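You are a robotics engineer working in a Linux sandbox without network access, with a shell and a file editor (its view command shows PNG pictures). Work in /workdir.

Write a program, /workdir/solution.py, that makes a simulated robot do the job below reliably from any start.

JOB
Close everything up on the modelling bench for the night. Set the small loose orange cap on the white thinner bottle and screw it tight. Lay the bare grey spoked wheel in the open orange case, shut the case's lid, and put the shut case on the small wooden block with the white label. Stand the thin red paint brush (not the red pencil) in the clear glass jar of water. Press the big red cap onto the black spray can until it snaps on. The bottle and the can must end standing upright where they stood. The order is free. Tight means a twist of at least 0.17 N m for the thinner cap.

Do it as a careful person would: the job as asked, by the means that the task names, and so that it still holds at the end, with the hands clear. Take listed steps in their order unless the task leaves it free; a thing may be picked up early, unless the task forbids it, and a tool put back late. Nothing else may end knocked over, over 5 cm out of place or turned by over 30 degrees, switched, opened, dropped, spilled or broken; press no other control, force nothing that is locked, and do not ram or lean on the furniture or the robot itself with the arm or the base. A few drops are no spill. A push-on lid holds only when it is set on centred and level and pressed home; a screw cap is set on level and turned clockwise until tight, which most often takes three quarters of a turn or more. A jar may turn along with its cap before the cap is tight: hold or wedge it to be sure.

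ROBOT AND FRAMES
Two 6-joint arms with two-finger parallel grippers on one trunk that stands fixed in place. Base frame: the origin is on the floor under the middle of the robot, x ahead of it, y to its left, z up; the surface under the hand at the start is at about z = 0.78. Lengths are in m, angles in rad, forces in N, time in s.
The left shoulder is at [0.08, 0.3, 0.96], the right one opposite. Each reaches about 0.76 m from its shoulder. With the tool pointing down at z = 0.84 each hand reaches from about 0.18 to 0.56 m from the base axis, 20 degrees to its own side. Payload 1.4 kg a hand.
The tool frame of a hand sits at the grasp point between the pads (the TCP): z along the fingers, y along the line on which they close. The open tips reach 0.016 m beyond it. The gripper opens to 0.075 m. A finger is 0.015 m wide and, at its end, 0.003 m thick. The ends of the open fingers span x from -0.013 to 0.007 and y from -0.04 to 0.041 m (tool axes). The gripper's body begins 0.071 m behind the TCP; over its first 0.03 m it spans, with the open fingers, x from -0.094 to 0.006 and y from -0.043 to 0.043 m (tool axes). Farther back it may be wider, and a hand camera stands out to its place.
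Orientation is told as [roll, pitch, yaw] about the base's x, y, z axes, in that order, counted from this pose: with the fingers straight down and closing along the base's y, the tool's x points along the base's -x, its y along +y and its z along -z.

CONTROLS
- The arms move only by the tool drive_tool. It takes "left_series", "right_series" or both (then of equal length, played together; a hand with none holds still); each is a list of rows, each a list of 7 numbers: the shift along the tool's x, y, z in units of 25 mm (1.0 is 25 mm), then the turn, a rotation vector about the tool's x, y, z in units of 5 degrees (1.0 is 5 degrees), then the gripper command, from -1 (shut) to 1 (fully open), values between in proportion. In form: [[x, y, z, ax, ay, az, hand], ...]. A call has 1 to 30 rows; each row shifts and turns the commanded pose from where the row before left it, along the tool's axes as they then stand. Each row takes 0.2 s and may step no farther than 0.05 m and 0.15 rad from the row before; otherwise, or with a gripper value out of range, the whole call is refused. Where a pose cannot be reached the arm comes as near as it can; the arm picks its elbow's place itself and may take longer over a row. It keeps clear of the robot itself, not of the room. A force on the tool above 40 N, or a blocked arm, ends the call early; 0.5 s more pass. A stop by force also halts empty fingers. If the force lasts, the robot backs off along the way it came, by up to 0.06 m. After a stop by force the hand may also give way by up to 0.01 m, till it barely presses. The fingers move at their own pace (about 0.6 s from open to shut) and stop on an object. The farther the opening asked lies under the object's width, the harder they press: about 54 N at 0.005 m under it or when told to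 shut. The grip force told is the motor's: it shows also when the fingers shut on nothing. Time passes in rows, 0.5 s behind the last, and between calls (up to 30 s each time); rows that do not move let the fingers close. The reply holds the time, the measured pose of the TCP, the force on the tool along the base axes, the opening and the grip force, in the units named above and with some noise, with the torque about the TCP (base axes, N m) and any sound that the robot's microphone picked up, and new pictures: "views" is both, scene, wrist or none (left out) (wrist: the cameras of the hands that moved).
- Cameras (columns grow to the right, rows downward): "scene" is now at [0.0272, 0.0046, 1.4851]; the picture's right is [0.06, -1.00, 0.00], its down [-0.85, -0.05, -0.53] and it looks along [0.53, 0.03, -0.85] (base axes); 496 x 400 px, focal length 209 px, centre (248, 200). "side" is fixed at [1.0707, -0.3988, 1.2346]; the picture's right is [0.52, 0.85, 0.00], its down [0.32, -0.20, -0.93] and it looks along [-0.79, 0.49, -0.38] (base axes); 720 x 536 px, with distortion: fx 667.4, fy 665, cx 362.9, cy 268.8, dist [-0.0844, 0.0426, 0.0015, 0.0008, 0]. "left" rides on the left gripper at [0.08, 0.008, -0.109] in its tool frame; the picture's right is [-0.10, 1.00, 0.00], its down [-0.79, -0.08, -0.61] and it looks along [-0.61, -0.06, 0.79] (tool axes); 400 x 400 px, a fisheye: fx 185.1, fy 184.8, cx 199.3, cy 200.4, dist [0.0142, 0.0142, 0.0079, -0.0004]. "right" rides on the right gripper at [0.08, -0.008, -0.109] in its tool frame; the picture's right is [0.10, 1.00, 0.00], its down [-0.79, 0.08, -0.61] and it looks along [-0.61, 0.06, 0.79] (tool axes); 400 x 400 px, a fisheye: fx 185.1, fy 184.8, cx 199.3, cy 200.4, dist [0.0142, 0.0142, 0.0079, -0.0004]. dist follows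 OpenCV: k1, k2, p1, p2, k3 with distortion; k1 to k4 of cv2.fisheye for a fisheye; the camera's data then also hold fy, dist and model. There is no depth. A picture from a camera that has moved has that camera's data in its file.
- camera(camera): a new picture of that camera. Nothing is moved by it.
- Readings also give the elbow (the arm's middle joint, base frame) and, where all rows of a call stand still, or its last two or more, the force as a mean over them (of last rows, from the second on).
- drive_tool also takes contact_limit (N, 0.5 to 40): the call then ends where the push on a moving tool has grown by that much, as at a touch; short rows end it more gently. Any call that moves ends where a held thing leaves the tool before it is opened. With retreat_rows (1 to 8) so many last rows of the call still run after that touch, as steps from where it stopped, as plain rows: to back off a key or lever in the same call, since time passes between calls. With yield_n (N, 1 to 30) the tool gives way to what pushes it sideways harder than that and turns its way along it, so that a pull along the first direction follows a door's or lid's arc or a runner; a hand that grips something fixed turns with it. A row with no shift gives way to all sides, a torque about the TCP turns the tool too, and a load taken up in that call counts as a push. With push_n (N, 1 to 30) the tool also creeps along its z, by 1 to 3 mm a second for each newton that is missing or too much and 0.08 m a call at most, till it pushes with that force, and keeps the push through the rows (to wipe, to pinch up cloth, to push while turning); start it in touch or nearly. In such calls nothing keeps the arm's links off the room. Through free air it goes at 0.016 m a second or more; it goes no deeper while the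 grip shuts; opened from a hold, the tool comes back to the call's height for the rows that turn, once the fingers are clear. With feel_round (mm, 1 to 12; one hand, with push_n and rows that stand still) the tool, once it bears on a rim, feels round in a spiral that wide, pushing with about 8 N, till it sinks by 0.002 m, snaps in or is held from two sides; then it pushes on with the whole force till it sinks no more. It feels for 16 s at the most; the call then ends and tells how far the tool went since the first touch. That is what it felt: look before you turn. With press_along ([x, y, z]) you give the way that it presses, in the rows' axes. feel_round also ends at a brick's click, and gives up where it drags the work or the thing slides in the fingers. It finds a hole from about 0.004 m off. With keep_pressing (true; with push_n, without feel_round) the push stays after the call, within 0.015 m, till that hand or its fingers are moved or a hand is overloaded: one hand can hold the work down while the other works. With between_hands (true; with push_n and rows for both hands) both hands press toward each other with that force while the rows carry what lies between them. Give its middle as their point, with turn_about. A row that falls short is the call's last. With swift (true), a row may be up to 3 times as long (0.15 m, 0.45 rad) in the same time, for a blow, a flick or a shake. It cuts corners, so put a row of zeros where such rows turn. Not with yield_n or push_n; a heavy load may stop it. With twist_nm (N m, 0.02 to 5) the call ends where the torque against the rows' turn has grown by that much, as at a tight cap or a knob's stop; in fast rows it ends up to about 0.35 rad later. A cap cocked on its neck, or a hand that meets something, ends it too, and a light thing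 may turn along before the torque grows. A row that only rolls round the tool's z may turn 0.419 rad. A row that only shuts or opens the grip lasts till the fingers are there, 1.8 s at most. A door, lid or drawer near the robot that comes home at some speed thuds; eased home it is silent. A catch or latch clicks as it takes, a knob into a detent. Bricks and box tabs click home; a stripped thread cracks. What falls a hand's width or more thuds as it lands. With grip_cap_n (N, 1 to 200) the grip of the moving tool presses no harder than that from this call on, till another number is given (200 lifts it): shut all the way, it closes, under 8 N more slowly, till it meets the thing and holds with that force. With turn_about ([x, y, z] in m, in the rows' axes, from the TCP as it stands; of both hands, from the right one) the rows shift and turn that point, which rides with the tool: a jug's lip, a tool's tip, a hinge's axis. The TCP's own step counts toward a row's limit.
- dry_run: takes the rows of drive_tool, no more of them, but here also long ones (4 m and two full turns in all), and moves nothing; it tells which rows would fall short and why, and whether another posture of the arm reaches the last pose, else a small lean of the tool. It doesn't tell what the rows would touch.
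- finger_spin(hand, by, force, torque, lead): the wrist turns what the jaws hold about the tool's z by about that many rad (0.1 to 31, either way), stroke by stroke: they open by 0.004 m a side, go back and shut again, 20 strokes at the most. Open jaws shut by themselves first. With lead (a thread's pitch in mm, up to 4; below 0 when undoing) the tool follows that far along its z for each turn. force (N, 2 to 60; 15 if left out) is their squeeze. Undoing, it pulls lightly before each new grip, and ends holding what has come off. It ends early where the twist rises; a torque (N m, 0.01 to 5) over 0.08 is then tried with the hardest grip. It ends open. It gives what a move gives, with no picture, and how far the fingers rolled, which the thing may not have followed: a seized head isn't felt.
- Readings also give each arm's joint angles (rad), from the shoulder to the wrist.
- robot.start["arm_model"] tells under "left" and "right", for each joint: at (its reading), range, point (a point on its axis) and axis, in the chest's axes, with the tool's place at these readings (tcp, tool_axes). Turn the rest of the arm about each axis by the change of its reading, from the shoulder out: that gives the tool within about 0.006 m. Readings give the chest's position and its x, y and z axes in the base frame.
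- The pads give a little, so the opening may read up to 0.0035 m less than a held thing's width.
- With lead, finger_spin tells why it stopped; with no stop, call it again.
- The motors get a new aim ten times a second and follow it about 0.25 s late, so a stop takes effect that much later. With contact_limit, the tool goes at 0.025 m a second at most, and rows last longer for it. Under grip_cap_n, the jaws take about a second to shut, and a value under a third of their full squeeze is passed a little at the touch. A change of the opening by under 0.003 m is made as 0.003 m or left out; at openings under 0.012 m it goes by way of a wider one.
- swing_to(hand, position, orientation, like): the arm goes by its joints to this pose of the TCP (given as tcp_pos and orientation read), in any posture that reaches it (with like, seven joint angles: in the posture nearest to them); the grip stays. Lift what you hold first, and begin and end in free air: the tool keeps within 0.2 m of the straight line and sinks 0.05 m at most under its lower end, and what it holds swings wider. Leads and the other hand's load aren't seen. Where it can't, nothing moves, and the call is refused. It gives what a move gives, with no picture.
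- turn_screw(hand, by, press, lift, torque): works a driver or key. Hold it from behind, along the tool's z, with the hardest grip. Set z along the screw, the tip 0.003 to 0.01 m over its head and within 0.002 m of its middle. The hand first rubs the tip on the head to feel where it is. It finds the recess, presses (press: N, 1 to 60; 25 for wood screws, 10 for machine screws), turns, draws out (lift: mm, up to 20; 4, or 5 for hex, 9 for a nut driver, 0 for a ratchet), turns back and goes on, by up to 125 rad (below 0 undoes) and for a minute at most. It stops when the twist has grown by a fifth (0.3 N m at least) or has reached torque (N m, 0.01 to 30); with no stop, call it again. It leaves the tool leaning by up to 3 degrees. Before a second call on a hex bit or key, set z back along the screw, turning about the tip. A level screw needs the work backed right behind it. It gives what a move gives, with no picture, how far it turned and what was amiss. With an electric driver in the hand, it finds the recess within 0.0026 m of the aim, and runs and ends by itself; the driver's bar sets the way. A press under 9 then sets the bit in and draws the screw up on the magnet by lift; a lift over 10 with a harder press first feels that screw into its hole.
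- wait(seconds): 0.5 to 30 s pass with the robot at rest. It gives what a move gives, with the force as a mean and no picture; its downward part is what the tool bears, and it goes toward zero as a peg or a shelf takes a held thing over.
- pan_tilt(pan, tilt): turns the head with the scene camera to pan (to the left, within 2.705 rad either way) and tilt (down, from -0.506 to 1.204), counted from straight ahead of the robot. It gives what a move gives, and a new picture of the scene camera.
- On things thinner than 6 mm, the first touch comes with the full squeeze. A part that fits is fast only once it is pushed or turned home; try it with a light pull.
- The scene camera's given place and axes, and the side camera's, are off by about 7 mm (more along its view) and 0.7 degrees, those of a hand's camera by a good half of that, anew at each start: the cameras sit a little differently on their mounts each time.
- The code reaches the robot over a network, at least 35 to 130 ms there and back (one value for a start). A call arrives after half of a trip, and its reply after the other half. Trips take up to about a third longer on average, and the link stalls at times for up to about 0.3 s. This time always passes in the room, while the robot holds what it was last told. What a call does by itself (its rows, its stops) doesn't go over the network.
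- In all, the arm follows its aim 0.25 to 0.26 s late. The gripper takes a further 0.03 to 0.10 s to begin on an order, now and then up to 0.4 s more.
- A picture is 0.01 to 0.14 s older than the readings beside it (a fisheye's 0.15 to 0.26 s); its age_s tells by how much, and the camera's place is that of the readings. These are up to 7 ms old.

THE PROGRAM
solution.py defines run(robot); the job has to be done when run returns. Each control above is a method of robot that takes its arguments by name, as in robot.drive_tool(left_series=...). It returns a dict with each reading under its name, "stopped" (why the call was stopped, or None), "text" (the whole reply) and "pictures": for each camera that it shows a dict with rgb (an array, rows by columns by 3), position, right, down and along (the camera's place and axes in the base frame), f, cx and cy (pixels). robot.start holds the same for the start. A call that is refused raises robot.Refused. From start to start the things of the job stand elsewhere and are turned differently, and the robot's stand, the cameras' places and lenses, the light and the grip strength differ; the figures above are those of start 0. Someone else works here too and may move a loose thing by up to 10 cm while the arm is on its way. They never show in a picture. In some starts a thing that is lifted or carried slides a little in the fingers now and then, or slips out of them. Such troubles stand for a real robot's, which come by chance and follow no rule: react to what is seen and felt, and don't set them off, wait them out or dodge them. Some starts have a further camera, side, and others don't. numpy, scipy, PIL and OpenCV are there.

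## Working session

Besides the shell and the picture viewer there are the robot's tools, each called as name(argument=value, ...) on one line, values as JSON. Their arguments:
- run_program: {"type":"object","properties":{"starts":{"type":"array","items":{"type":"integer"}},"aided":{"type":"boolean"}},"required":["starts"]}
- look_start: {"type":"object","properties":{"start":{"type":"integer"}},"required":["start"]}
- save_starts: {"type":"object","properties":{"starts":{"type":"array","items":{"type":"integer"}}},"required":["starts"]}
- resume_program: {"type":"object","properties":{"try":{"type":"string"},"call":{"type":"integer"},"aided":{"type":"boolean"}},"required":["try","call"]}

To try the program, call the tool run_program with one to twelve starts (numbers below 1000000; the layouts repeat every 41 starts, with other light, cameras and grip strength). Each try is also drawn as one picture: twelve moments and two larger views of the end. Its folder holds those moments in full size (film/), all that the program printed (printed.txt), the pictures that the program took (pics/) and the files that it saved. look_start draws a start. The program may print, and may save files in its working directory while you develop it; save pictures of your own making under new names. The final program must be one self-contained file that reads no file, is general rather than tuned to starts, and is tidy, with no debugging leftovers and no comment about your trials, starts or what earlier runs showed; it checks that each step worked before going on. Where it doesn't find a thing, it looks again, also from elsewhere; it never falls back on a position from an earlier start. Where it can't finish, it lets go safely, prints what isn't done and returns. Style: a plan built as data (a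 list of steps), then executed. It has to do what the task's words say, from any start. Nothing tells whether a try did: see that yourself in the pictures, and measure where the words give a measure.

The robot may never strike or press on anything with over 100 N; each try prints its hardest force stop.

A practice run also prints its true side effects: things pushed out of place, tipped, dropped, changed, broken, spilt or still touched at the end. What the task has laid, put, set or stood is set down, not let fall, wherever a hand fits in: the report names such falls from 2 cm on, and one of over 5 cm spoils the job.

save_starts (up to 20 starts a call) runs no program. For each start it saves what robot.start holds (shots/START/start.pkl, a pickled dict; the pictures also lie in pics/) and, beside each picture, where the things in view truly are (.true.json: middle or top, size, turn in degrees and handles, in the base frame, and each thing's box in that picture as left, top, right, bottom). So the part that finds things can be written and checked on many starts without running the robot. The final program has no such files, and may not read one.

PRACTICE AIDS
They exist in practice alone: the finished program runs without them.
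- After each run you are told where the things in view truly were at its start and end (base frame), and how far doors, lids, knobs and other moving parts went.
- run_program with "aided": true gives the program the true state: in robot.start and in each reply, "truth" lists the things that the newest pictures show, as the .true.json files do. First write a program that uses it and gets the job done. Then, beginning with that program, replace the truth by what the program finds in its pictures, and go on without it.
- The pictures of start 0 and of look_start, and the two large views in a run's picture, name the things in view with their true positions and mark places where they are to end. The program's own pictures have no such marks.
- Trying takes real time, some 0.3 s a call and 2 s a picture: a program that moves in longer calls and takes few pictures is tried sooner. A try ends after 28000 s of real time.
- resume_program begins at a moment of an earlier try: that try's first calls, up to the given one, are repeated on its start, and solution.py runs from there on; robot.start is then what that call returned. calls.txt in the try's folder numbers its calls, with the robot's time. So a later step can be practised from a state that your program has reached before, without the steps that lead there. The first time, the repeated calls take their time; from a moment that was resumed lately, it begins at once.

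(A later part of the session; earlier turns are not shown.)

View /workdir/view/a.png

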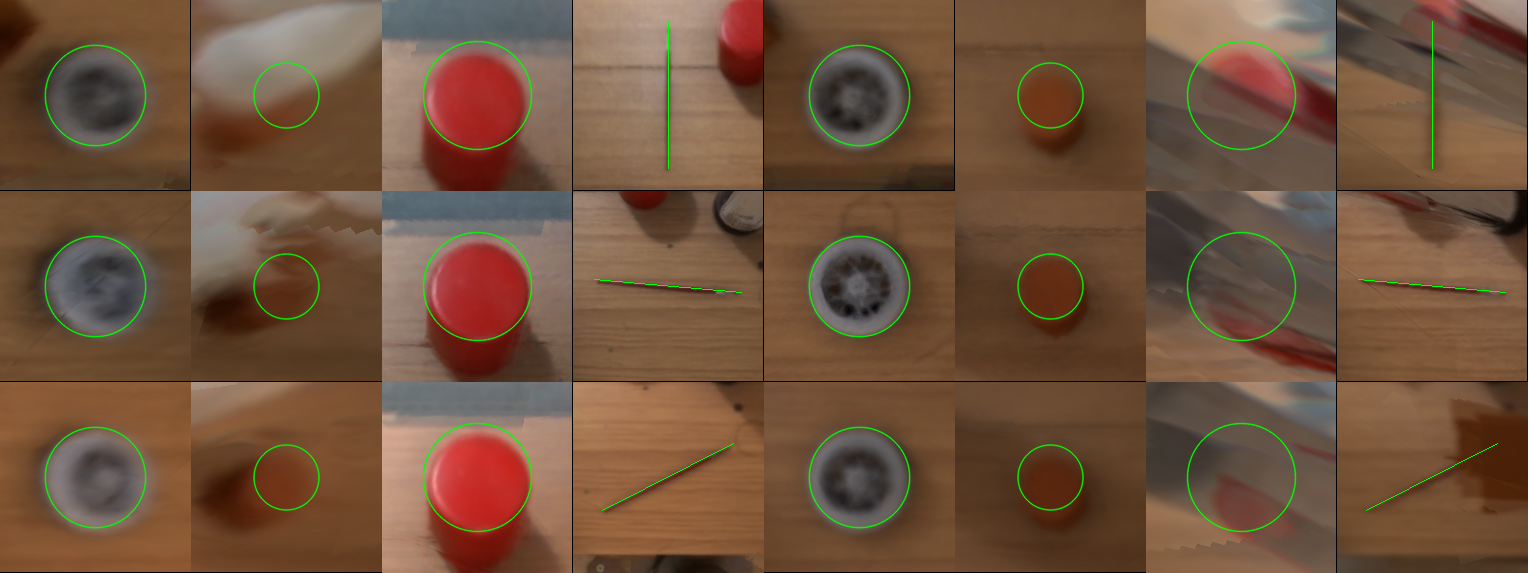

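View /workdir/view/b.png

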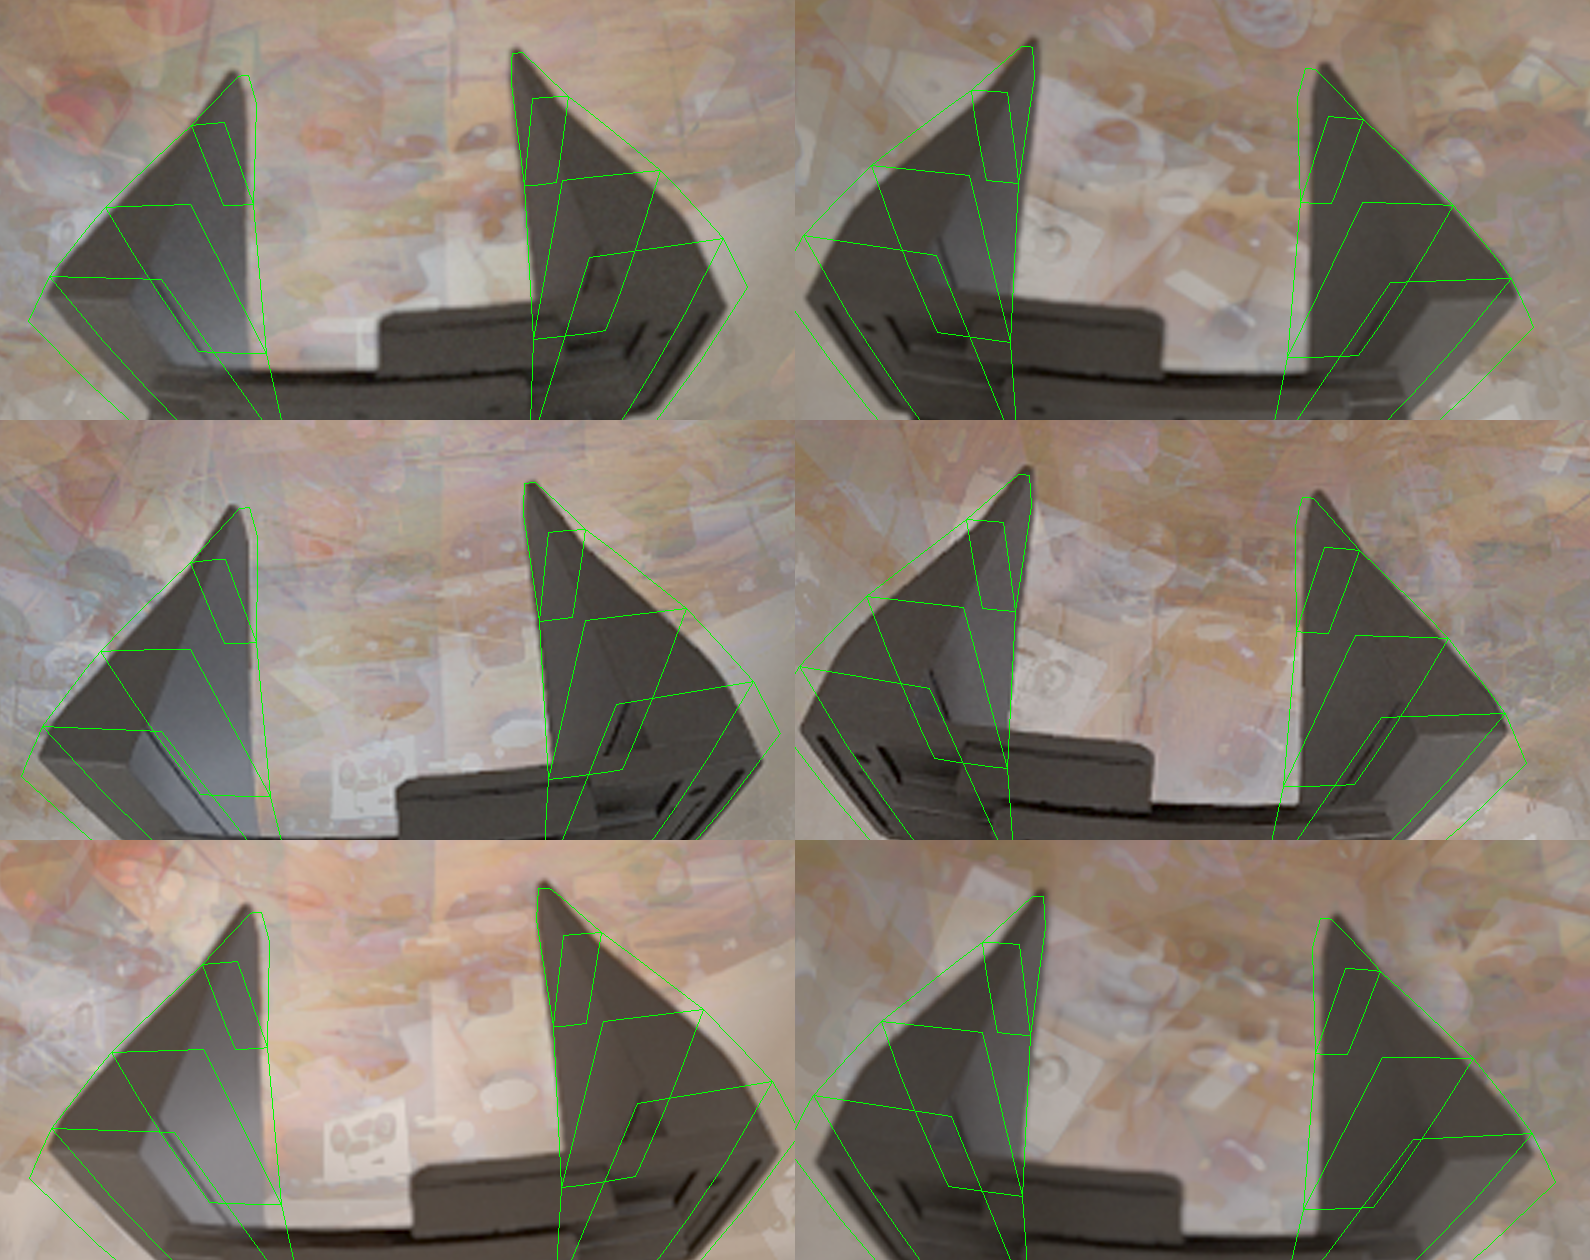

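```bash
cd /workdir && ls -la . src dev runs && cat src/a_geom.py
```

```text
.:
total 52
drwxr-xr-x  9 agent agent 4096 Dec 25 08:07 .
drwxr-xr-x 22 root  root  4096 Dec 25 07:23 ..
drwxr-xr-x  2 agent agent 4096 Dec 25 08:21 dev
drwxr-xr-x  2 agent agent 4096 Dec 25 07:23 pics
drwxr-xr-x  6 agent agent 4096 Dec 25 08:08 runs
drwxr-xr-x 42 agent agent 4096 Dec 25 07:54 shots
-rw-r--r--  1 agent agent 9934 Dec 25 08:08 solution.py
drwxr-xr-x  2 agent agent 4096 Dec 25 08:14 src
drwxr-xr-x  3 agent agent 4096 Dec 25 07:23 start0
drwxr-xr-x  2 agent agent 4096 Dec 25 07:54 view

dev:
total 72
drwxr-xr-x 2 agent agent 4096 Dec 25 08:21 .
drwxr-xr-x 9 agent agent 4096 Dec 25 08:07 ..
-rw-r--r-- 1 agent agent 4140 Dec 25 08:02 ba.py
-rw-r--r-- 1 agent agent 1233 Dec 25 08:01 ba1.py
-rw-r--r-- 1 agent agent 4835 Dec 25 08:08 exp2.py
-rw-r--r-- 1 agent agent 1575 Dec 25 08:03 fit1.py
-rw-r--r-- 1 agent agent 3763 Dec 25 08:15 gt.py
-rw-r--r-- 1 agent agent 2196 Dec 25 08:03 kin.py
-rw-r--r-- 1 agent agent 1517 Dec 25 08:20 lib.py
-rw-r--r-- 1 agent agent 1048 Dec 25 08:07 t1.py
-rw-r--r-- 1 agent agent  867 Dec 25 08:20 t2.py
-rw-r--r-- 1 agent agent  863 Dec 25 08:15 t3.py
-rw-r--r-- 1 agent agent  928 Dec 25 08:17 t4.py
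-rw-r--r-- 1 agent agent 1414 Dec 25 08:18 t5.py
-rw-r--r-- 1 agent agent 1160 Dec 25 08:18 t6.py
-rw-r--r-- 1 agent agent  644 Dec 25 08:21 t7.py

runs:
total 24
drwxr-xr-x 6 agent agent 4096 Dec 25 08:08 .
drwxr-xr-x 9 agent agent 4096 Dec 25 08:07 ..
drwxr-xr-x 4 agent agent 4096 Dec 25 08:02 003_start0
drwxr-xr-x 4 agent agent 4096 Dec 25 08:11 004_start13
drwxr-xr-x 4 agent agent 4096 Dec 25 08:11 004_start3
drwxr-xr-x 4 agent agent 4096 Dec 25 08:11 004_start7

src:
total 28
drwxr-xr-x 2 agent agent  4096 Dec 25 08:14 .
drwxr-xr-x 9 agent agent  4096 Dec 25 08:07 ..
-rw-r--r-- 1 agent agent  5099 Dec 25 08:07 a_geom.py
-rw-r--r-- 1 agent agent 10651 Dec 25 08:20 b_view.py
import cv2
import numpy as np
from scipy.spatial.transform import Rotation

BENCH = 0.78
UP = np.array([0.0, 0.0, 1.0])
HANDS = ("left", "right")


# ---------------------------------------------------------------- geometry

def spin(axis, angle):
    """Rotation matrices about a coordinate axis (0, 1, 2), for any array of angles."""
    angle = np.asarray(angle, float)
    j, k = (axis + 1) % 3, (axis + 2) % 3
    R = np.zeros(angle.shape + (3, 3))
    R[..., axis, axis] = 1
    R[..., j, j] = R[..., k, k] = np.cos(angle)
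    R[..., k, j] = np.sin(angle)
    R[..., j, k] = -np.sin(angle)
    return R


def rot(vector):
    return Rotation.from_rotvec(vector).as_matrix()


def rotvec(R):
    return Rotation.from_matrix(R).as_rotvec()


def wrap(angle):
    return (angle + np.pi) % (2 * np.pi) - np.pi


def unit(v):
    return v / (np.linalg.norm(v, axis=-1, keepdims=True) + 1e-12)


def frame(p, R=np.eye(3)):
    """Homogeneous transforms from positions and rotations."""
    p = np.asarray(p, float)
    T = np.zeros(np.broadcast_shapes(p.shape[:-1], R.shape[:-2]) + (4, 4))
    T[..., :3, :3], T[..., :3, 3], T[..., 3, 3] = R, p, 1
    return T


def inverse(T):
    Rt = np.swapaxes(T[..., :3, :3], -1, -2)
    return frame(-(Rt @ T[..., :3, 3:])[..., 0], Rt)


def apply(T, points):
    return points @ np.swapaxes(T[..., :3, :3], -1, -2) + T[..., None, :3, 3]


def shifted(T, by):
    return frame(by) @ T


def pointing(yaw, tilt=0.0):
    """Tool axes: fingers down, leaning by tilt toward the heading yaw, closing across it."""
    return spin(2, yaw) @ spin(1, np.pi - np.asarray(tilt))


def between(A, B, steps):
    """Poses on the straight way from A to B, without A."""
    s = np.arange(1, steps + 1)[:, None] / steps
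    turn = rotvec(A[:3, :3].T @ B[:3, :3])
    return frame(A[:3, 3] + s * (B[:3, 3] - A[:3, 3]), A[:3, :3] @ rot(s * turn))


def gap(A, B):
    """Distance and angle between two poses."""
    return np.linalg.norm(A[:3, 3] - B[:3, 3]), np.linalg.norm(rotvec(A[:3, :3].T @ B[:3, :3]))


# ---------------------------------------------------------------- the arm's kinematics

class Arm:
    """Closed-form kinematics. Joints: swivel, shoulder, elbow, wrist pitch, wrist sway, roll."""

    def __init__(self, start, side):
        model = start["arm_model"][side]
        used = [0, 1, 3, 4, 5, 6]
        at, point = np.array(model["at"])[used], np.array(model["point"])[used]
        axes, tcp = np.array(model["tool_axes"]).T, np.array(model["tcp"])
        wrist = point[5] + axes[:, 2] * np.dot(point[4] - point[5], axes[:, 2])
        fore = point[3] - point[2]
        self.foot = np.r_[point[0, :2], point[1, 2]] + start["chest position"]
        self.offset = np.linalg.norm((point[1] - point[0])[:2])
        self.lengths = [np.linalg.norm(v) for v in (point[2] - point[1], fore, wrist - point[3])]
        self.crank = np.arctan2(np.linalg.norm(fore[:2]), fore[2]) - at[1] - at[2]
        self.tcp = axes.T @ (tcp - wrist) * [1, 0, 1]
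        self.limits = np.array(model["range"])[used]
        self.limits[0] = [-2.0, 2.0]
        self.limits[4] -= np.pi / 2

    def links(self, q):
        """The tool's pose, and the places of shoulder, elbow, pitch joint and wrist centre."""
        q = np.asarray(q, float)
        swivel = spin(2, q[..., 0])
        pitch = q[..., 1] + q[..., 2] + q[..., 3]
        places = [self.foot + self.offset * swivel[..., 0]]
        for length, a in zip(self.lengths, (q[..., 1], q[..., 1] + q[..., 2] + self.crank, pitch)):
            places.append(places[-1] + length * (np.sin(a)[..., None] * swivel[..., 0] + np.cos(a)[..., None] * UP))
        R = swivel @ spin(1, pitch) @ spin(0, q[..., 4]) @ spin(2, q[..., 5])
        return frame(places[-1] + R @ self.tcp, R), np.stack(places, -2)

    def forward(self, q):
        return self.links(q)[0]

    def solve(self, T):
        """Joint angles for tool poses; not-a-number where the arm is too short."""
        R = T[..., :3, :3]
        w = T[..., :3, 3] - R @ self.tcp - self.foot
        swivel = np.arctan2(w[..., 1], w[..., 0])
        M = spin(2, -swivel) @ R
        pitch = np.arctan2(M[..., 0, 2], M[..., 2, 2]) % (2 * np.pi)
        upper, fore, drop = self.lengths
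        r = np.hypot(w[..., 0], w[..., 1]) - self.offset - drop * np.sin(pitch)
        z = w[..., 2] - drop * np.cos(pitch)
        c = (r * r + z * z - upper ** 2 - fore ** 2) / (2 * upper * fore)
        bend = np.arccos(np.where(np.abs(c) < 1, c, np.nan))
        shoulder = np.arctan2(r, z) - np.arctan2(fore * np.sin(bend), upper + fore * np.cos(bend))
        elbow = bend - self.crank
        return np.stack([swivel, shoulder, elbow, pitch - shoulder - elbow,
                         -np.arcsin(np.clip(M[..., 1, 2], -1, 1)), np.arctan2(M[..., 1, 0], M[..., 1, 1])], -1)

    def slack(self, q):
        """How far joint angles keep from the limits and from the outstretched elbow."""
        room = np.minimum(q - self.limits[:, 0], self.limits[:, 1] - q).min(-1)
        return np.nan_to_num(np.minimum(room, (q[..., 2] + self.crank - 0.25) / 2), nan=-1.0)
```

```bash
cd /workdir && cat src/b_view.py && cat dev/lib.py && cat dev/exp2.py
```

```text
# ---------------------------------------------------------------- pictures

def box_corners(low, high):
    return np.array([[x, y, z] for x in (low[0], high[0]) for y in (low[1], high[1]) for z in (low[2], high[2])])


def gripper_parts(width):
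    """The gripper as convex pieces (their corners, in the tool frame)."""
    # Cuts through a finger: z, back x, front x, thickness.
    cuts = [(0.016, -0.008, 0.002, 0.003), (-0.010, -0.024, 0.005, 0.009),
            (-0.040, -0.055, 0.007, 0.021), (-0.060, -0.092, 0.008, 0.026), (-0.071, -0.092, 0.008, 0.026)]
    parts = [box_corners((-0.094, -0.045, -0.101), (0.006, 0.045, -0.062)),
             box_corners((-0.078, -0.033, -0.200), (-0.010, 0.033, -0.101))]
    for sign in (1, -1):
        rings = [[(x, sign * (width / 2 + t), z) for x in (back, front) for t in (0, thick)]
                 for z, back, front, thick in cuts]
        parts += [np.array(a + b) for a, b in zip(rings, rings[1:])]
    return parts


def with_midpoints(corners, steps=4):
    i, j = np.triu_indices(len(corners), 1)
    s = np.linspace(0, 1, steps + 1)[:, None, None]
    return (corners[i] * s + corners[j] * (1 - s)).reshape(-1, 3)


class View:
    """One picture with its camera. T is the best knowledge of the camera's pose."""

    def __init__(self, picture, hand=None):
        self.rgb = np.ascontiguousarray(picture["rgb"])
        self.focal = np.array([picture["f"], picture.get("fy", picture["f"])])
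        self.centre = np.array([picture["cx"], picture["cy"]])
        self.dist = picture["dist"] if picture.get("model") == "fisheye" else None
        axes = np.array([picture["right"], picture["down"], picture["along"]]).T
        self.told = frame(picture["position"], Rotation.from_matrix(axes).as_matrix())
        self.T = self.told
        self.hand = hand
        self.free = np.ones(self.rgb.shape[:2], np.uint8)
        if hand:
            self.joints, self.width = hand.read_joints, hand.width
            self.on_tool = inverse(hand.read_pose) @ self.told
            self.locate(hand.zero, hand.base, hand.mount)
            self.mask_gripper()

    def locate(self, zero, base, mount):
        self.tool = shifted(self.hand.arm.forward(self.joints + zero), base)
        self.T = self.tool @ self.on_tool @ mount

    def mask_gripper(self, margin=5):
        covered = (cv2.blur(self.rgb.max(-1), (3, 3)) < 6).astype(np.uint8)
        rows, columns = np.indices(covered.shape)
        covered &= np.hypot(columns - self.centre[0], rows - self.centre[1]) > 190
        covered |= np.hypot(columns - self.centre[0], rows - self.centre[1]) > 212
        for part in gripper_parts(self.width):
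            outline = cv2.convexHull(self.project(apply(self.tool, with_midpoints(part))).round().astype(np.int32))
            cv2.fillConvexPoly(covered, outline, 1)
        self.free = 1 - cv2.dilate(covered, np.ones((2 * margin + 1,) * 2, np.uint8))

    @property
    def eye(self):
        return self.T[:3, 3]

    def project(self, points):
        c = (points - self.eye) @ self.T[:3, :3]
        if self.dist is None:
            return c[..., :2] / np.maximum(c[..., 2:], 1e-4) * self.focal + self.centre
        r = np.hypot(c[..., 0], c[..., 1]) + 1e-12
        a = np.arctan2(r, c[..., 2])
        k, s = self.dist, np.minimum(a * a, 3.0)
        bent = a * (1 + s * (k[0] + s * (k[1] + s * (k[2] + s * k[3]))))
        return c[..., :2] * (bent / r)[..., None] * self.focal + self.centre

    def sample(self, image, pixels, method=cv2.INTER_LINEAR):
        """The image's values at any array of pixel places; zero outside."""
        flat = pixels.reshape(-1, 2).astype(np.float32)
        grid = np.pad(flat, ((0, -len(flat) % 1024), (0, 0))).reshape(-1, 1024, 2)
        values = cv2.remap(image, grid, None, method).reshape((-1,) + image.shape[2:])
        return values[:len(flat)].reshape(pixels.shape[:-1] + image.shape[2:])

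    def sees(self, pixels):
        return self.sample(self.free, pixels, cv2.INTER_NEAREST) > 0


# ---------------------------------------------------------------- calibration on the bench's grain

MAP_LOW, MAP_HIGH = np.array([0.14, -0.75]), np.array([0.92, 0.75])


def bench_texture(view, cell):
    """The picture laid flat on the bench, reduced to its fine pattern, and where that is valid."""
    grid = np.meshgrid(*[np.arange(a, b, cell) for a, b in zip(MAP_LOW, MAP_HIGH)], [BENCH], indexing="ij")
    points = np.stack(grid, -1)[:, :, 0]
    pixels = view.project(points)
    footprint = ((points - view.eye) ** 2).sum(-1) / (view.eye[2] - BENCH) / view.focal[0]
    valid = view.sees(pixels) & (footprint < max(0.0055, 2.5 * cell))
    weight = valid.astype(np.float32)
    grey = view.sample(np.log(view.rgb.astype(np.float32).sum(-1) + 20), pixels)

    def blur(image, sigma):
        return cv2.GaussianBlur(image * weight, (0, 0), sigma) / (cv2.GaussianBlur(weight, (0, 0), sigma) + 1e-6)

    fine = blur(grey, 0.9) - blur(grey, 3.0)
    return fine / np.sqrt(blur(fine * fine, 4) + 0.008 ** 2) * weight, valid


def match_textures(first, second, cell, half, search):
    """Places on the bench that two flattened pictures share, with the weight of each match."""
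    (a, valid_a), (b, valid_b) = first, second
    both = cv2.boxFilter((valid_a & valid_b).astype(np.float32), -1, (2 * half + 1,) * 2)
    edge = half + search
    places = np.argwhere(both[edge:-edge:half, edge:-edge:half] > 0.9) * half + edge
    if len(places) < 8:
        return None
    scores = np.array([cv2.matchTemplate(b[i - edge:i + edge + 1, j - edge:j + edge + 1],
                                         a[i - half:i + half + 1, j - half:j + half + 1], cv2.TM_CCOEFF_NORMED)
                       for i, j in places], float)
    peak = np.stack(np.divmod(scores.reshape(len(places), -1).argmax(1), 2 * search + 1), -1)
    inner = np.clip(peak, 1, 2 * search - 1)
    steps = np.arange(-1, 2)
    n = scores[np.arange(len(places))[:, None, None], inner[:, :1, None] + steps[:, None], inner[:, None, 1:] + steps]
    top = n[:, 1, 1]
    mixed = (n[:, 0, 2] + n[:, 2, 0] - n[:, 2, 2] - n[:, 0, 0]) / 4
    bend = np.stack([2 * top - n[:, 2, 1] - n[:, 0, 1], mixed, mixed, 2 * top - n[:, 1, 2] - n[:, 1, 0]], -1)
    bend = bend.reshape(-1, 2, 2)
    sharpness, ways = np.linalg.eigh(bend)
    good = (peak == inner).all(1) & (top > 0.55) & (sharpness[:, 0] > 0.002)
    if good.sum() < 6:
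        return None
    slope = np.stack([n[:, 2, 1] - n[:, 0, 1], n[:, 1, 2] - n[:, 1, 0]], -1)[good] / 2
    shift = peak[good] - search + np.clip(np.linalg.solve(bend[good], slope[..., None])[..., 0], -1, 1)
    sigma = cell * np.sqrt(0.02 * (1.02 - top[good, None]) / sharpness[good] + 0.01)
    here = MAP_LOW + places[good] * cell
    return here, here + shift * cell, np.swapaxes(ways[good], 1, 2) / sigma[..., None]


def on_bench(view, rays):
    """Where a camera's rays meet the bench, and how that changes with the camera's shift and turn."""
    way = rays @ view.T[:3, :3].T
    way *= (BENCH - view.eye[2]) / way[:, 2:]
    by_shift = np.concatenate([np.broadcast_to(np.eye(2), (len(way), 2, 2)), -(way[:, :2] / way[:, 2:])[..., None]], -1)
    return view.eye[:2] + way[:, :2], np.concatenate([by_shift, np.cross(way[:, None], by_shift)], -1)


def small_motion(x):
    return frame(x[..., :3], rot(x[..., 3:]))


def calibrate(hands, views):
    """Fit joint zeros and camera mounts so that all pictures agree on the bench.

    Returns the head camera's mount and the share of matches that agree."""
    spreads = [np.r_[np.radians([0.3, 0.3, 0.3, 2.5, 2.0, 2.5]), [0.0025] * 3, [0.003] * 3, [np.radians(0.3)] * 3]]
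    spreads *= len(hands)
    spreads.append(np.r_[[0.005] * 3, [np.radians(0.5)] * 3])
    spreads += [np.radians([0.05, 0.06, 0.08, 0.13, 0.13, 0.13])] * len(views)
    weight = np.concatenate(spreads) ** -2.0
    head = 15 * len(hands) + np.arange(6)
    x = np.zeros(len(weight))
    own = [np.r_[15 * hands.index(v.hand) + np.arange(15), head + 6 * (k + 1)] if v.hand else head
           for k, v in enumerate(views)]

    def errors(hand, values):
        # The readings are nearly right about the fingertips in the rest pose.
        read, true = hand.arm.forward([hand.rest, hand.rest + values[:6]])[:, :3, 3]
        return values[:6], values[6:9] + read - true, small_motion(values[9:15])

    def place(view, values):
        if view.hand:
            zero, base, mount = errors(view.hand, values)
            view.locate(zero + values[15:], base, mount)
        else:
            view.T = view.told @ small_motion(values)
        return view.T

    def derivative(view, values):
        moved = np.array([place(view, values + d) for d in 1e-5 * np.eye(len(values))])
        T = place(view, values)
        return np.c_[moved[:, :3, 3] - T[:3, 3], rotvec(moved[:, :3, :3] @ T[:3, :3].T)].T / 1e-5

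    agreed = 0.0
    for cell, half, search, loose in ((0.005, 9, 8, 24), (0.0035, 11, 5, 12), (0.002, 15, 4, 6)):
        textures = [bench_texture(v, cell) for v in views]
        links = []
        for i, j in zip(*np.triu_indices(len(views), 1)):
            found = match_textures(textures[i], textures[j], cell, half, search)
            if found:
                rays = [(np.c_[p, np.full(len(p), BENCH)] - views[k].eye) @ views[k].T[:3, :3]
                        for p, k in zip(found, (i, j))]
                links.append((i, j, *rays, found[2]))
        if not links:
            break
        for scale in np.geomspace(loose, 2, 6):
            motions = [derivative(v, x[k]) for v, k in zip(views, own)]
            H, g, misses = np.diag(weight), weight * x, []
            for i, j, rays_i, rays_j, W in links:
                (a, by_i), (b, by_j) = on_bench(views[i], rays_i), on_bench(views[j], rays_j)
                r = (W @ (a - b)[..., None])[..., 0]
                misses.append((r * r).sum(1))
                w = np.repeat(0.1 / (1 + misses[-1] / scale ** 2) ** 2, 2)
                J = np.zeros((r.size, len(x)))
                J[:, own[i]] += (W @ by_i).reshape(-1, 6) @ motions[i]
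                J[:, own[j]] -= (W @ by_j).reshape(-1, 6) @ motions[j]
                used = np.union1d(own[i], own[j])
                J = J[:, used]
                H[np.ix_(used, used)] += J.T @ (J * w[:, None])
                g[used] += J.T @ (w * r.ravel())
            x -= np.linalg.solve(H, g)
            agreed = np.mean(np.concatenate(misses) < 6)
        for view, k in zip(views, own):
            place(view, x[k])
    for k, hand in enumerate(hands):
        hand.zero, hand.base, hand.mount = errors(hand, x[15 * k:15 * k + 15])
    return small_motion(x[head]), agreed
import sys,pickle,glob,time,json
src=''.join(open(f).read() for f in sorted(glob.glob('/workdir/src/[a-e]_*.py')))
exec(compile(src,'SRC','exec'))
np.set_printoptions(precision=2,suppress=True,linewidth=200)
class FH:
    def __init__(s,start,side):
        s.side=side;s.arm=Arm(start,side);s.zero=np.zeros(6);s.mount=np.eye(4);s.base=np.zeros(3);s.read(start);s.rest=s.read_joints
    def read(s,r):
        s.read_pose=frame(r[s.side+'_tcp_pos'],Rotation.from_euler('xyz',r[s.side+'_orientation']).as_matrix()@pointing(0));s.read_joints=s.arm.solve(s.read_pose);s.width=r[s.side+'_width']
def start(s): return pickle.load(open(f'/workdir/shots/{s%41}/start.pkl','rb'))
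def truth(s):
    T={}
    for f in glob.glob(f'/workdir/shots/{s%41}/pics/*.true.json'):
        for t in json.load(open(f))['things']: T[t['name']]=t
    return T
def tile(ims,n,path='/workdir/view/a.png'):
    h=max(i.shape[0] for i in ims);w=max(i.shape[1] for i in ims)
    ims=[np.pad(i if i.ndim==3 else np.dstack([i]*3),((0,h-i.shape[0]),(0,w-i.shape[1]),(0,0))) for i in ims]
    while len(ims)%n: ims.append(ims[0]*0)
    cv2.imwrite(path,np.vstack([np.hstack(ims[i:i+n]) for i in range(0,len(ims),n)])[...,::-1])
def ortho(v,z,x0,x1,y0,y1,res):
    X,Y=np.meshgrid(np.arange(x1,x0,-res),np.arange(y1,y0,-res),indexing='ij')
    uv=v.project(np.stack([X,Y,np.full_like(X,z)],-1))
    return v.sample(v.rgb,uv),v.sees(uv)
def ring(c,r,z,n=60):
    a=np.linspace(0,2*np.pi,n);return np.c_[c[0]+r*np.cos(a),c[1]+r*np.sin(a),np.full(n,z)]

import pickle, time
LOG=[]
class H:
    def __init__(s,robot,side):
        s.robot,s.side=robot,side; s.arm=Arm(robot.start,side); s.read(robot.start); s.aim=s.q.copy(); s.grip=1.0
    def read(s,r):
        s.T=frame(r[s.side+'_tcp_pos'],Rotation.from_euler('xyz',r[s.side+'_orientation']).as_matrix()@pointing(0)); s.q=s.arm.solve(s.T)
    def rows(s,qs):
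        T=s.arm.forward(np.vstack([s.aim,qs])); D=inverse(T[:-1])@T[1:]; s.aim=qs[-1].copy()
        return np.c_[D[:,:3,3]/0.025,rotvec(D[:,:3,:3])/np.radians(5),np.full(len(D),s.grip)].tolist()
    def need(s,q):
        T=s.arm.forward(np.linspace(s.aim,q,21)); D=inverse(T[:-1])@T[1:]
        return int(np.ceil(max(np.linalg.norm(D[:,:3,3],axis=1).max()*20/0.045,np.linalg.norm(rotvec(D[:,:3,:3]),axis=1).max()*20/0.14,1)))
def run(robot):
    Hs={h:H(robot,h) for h in HANDS}; t00=time.time()
    truth={t['name']:t for t in robot.start['truth']}
    def go(goals,views='wrist',tag='',hold=1):
        goals={h:(g if g.shape==(6,) else Hs[h].arm.solve(g)) for h,g in goals.items()}
        for h,g in goals.items():
            if Hs[h].arm.slack(g)<0.01: print('unreachable',tag,h,g); return
        n=max(Hs[h].need(g) for h,g in goals.items())
        rows={h+'_series':Hs[h].rows(np.vstack([np.linspace(Hs[h].aim,g,n+1)[1:]]+[g]*hold)) for h,g in goals.items()}
        t0=time.time()
        r=robot.drive_tool(**{k:v[:30] for k,v in rows.items()},**({'views':views} if views else {}))
        for h in HANDS: Hs[h].read(r)
        print(tag,n,'real %.1f'%(time.time()-t0),r['t'],r['stopped'],[k for k in r if 'reach' in k])
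        LOG.append(dict(tag=tag,aim={h:Hs[h].aim.copy() for h in HANDS},q={h:Hs[h].q.copy() for h in HANDS},r=r))
        return r
    def rise(h,z):
        T=Hs[h].T
        for tilt in np.radians(np.arange(0,60,3)):
            G=frame(np.r_[T[:2,3],z],pointing(Hs[h].q[0],tilt))
            if Hs[h].arm.slack(Hs[h].arm.solve(G))>0.05: return G
    go({h:rise(h,0.94) for h in HANDS},None,'rise'); go({h:rise(h,1.03) for h in HANDS},None,'rise')
    for x,y,z,yaw,tilt,sway in [(.3,.45,1.02,25,5,0),(.36,.32,1.02,0,8,0),(.3,.3,1.02,60,0,0),(.36,.22,1.03,-30,10,20),(.33,.18,1.02,-90,0,-10),(.42,.2,1.04,-45,25,0),(.5,.25,1.05,-15,35,0),(.45,.3,1.03,0,20,-25),(.3,.3,1.03,0,30,0),(.27,.2,1.0,-20,0,0)]:
        go({h:frame([x,y*s,z],pointing(np.radians(yaw*s),np.radians(tilt))@spin(0,np.radians(sway*s))) for h,s in zip(HANDS,(1,-1))},tag='cal')
    go({h:frame([.25,.58*s,1.02],pointing(1.0*s,0.1)) for h,s in zip(HANDS,(1,-1))},None,'park')
    for pan in (0,): 
        r=robot.pan_tilt(pan=pan,tilt=1.0); LOG.append(dict(tag='scene',r=r))
    def look(h,name,z,dist,elev,side=0):
        # camera at dist from the thing, at elevation elev, thing 15 deg above the picture's centre
        c=np.r_[truth[name]['centre'][:2],z]; b=Hs[h].arm.foot; yaw=np.arctan2(c[1]-b[1],c[0]-b[0])+np.radians(side)
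        for off in np.radians([15,20,25,30,35,40,45,50,55]):
            R=pointing(yaw,np.pi/2-np.radians(elev)-np.radians(37.6)+off)
            cam=c+dist*np.array([-np.cos(yaw)*np.cos(np.radians(elev)),-np.sin(yaw)*np.cos(np.radians(elev)),np.sin(np.radians(elev))])
            G=frame(cam-R@[0.08,0,-0.109],R)
            if Hs[h].arm.slack(Hs[h].arm.solve(G))>0.04 and G[2,3]>max(z+0.03,0.99 if h=='left' and name!='red paint brush' else 0.92): return go({h:G},tag=name)
        print('no view',name)
    home={h:frame([.36,.3*s,1.03],pointing(0,0.3)) for h,s in zip(HANDS,(1,-1))}
    go({'left':home['left']},None,'home')
    for a in [('spray can',.93,.12,45),('spray can',.93,.10,25),('spray can',.93,.11,70),('lid',.81,.2,55),('rinsing jar',.82,.22,55,-20),('rinsing jar',.82,.2,75,-20)]:
        look('left',*a); go({'left':rise('left',1.06)},None,'up')
    go({'left':frame([.25,.58,1.02],pointing(1.0,0.1)),'right':home['right']},None,'home')
    for a in [('thinner bottle',.88,.10,45),('thinner bottle',.88,.08,75),('thinner bottle',.88,.10,20),('thinner cap',.79,.15,70),('grey spoked wheel',.79,.15,80),('orange parts case',.8,.15,80),('orange parts case',.8,.15,50),('wooden display base',.8,.2,60)]:
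        look('right',*a); go({'right':rise('right',1.04)},None,'up')
    # friction steps
    G=frame([.4,-.4,.93],pointing(0,0.1)); go({'right':shifted(G,[0,0,.07])},None,'pre'); go({'right':G},None,'pre')
    rng=np.random.default_rng(1); q=Hs['right'].aim.copy()
    for k in range(24): go({'right':q+rng.normal(0,0.006,6)},None,'step',hold=0)
    # gripper views
    for g,yaw in [(1,-100),(1,-55),(1,-10),(1,35),(1,80),(-1,80),(-1,35),(-1,-10),(-1,-55),(-1,-100)]:
        Hs['right'].grip=g; go({'right':frame([.4,-.36,.9],pointing(np.radians(yaw)))},tag='grip',hold=3); LOG.append(dict(tag='side',r=robot.camera(camera='side')))
    print('total',time.time()-t00)
    pickle.dump(LOG,open('log.pkl','wb'))
```

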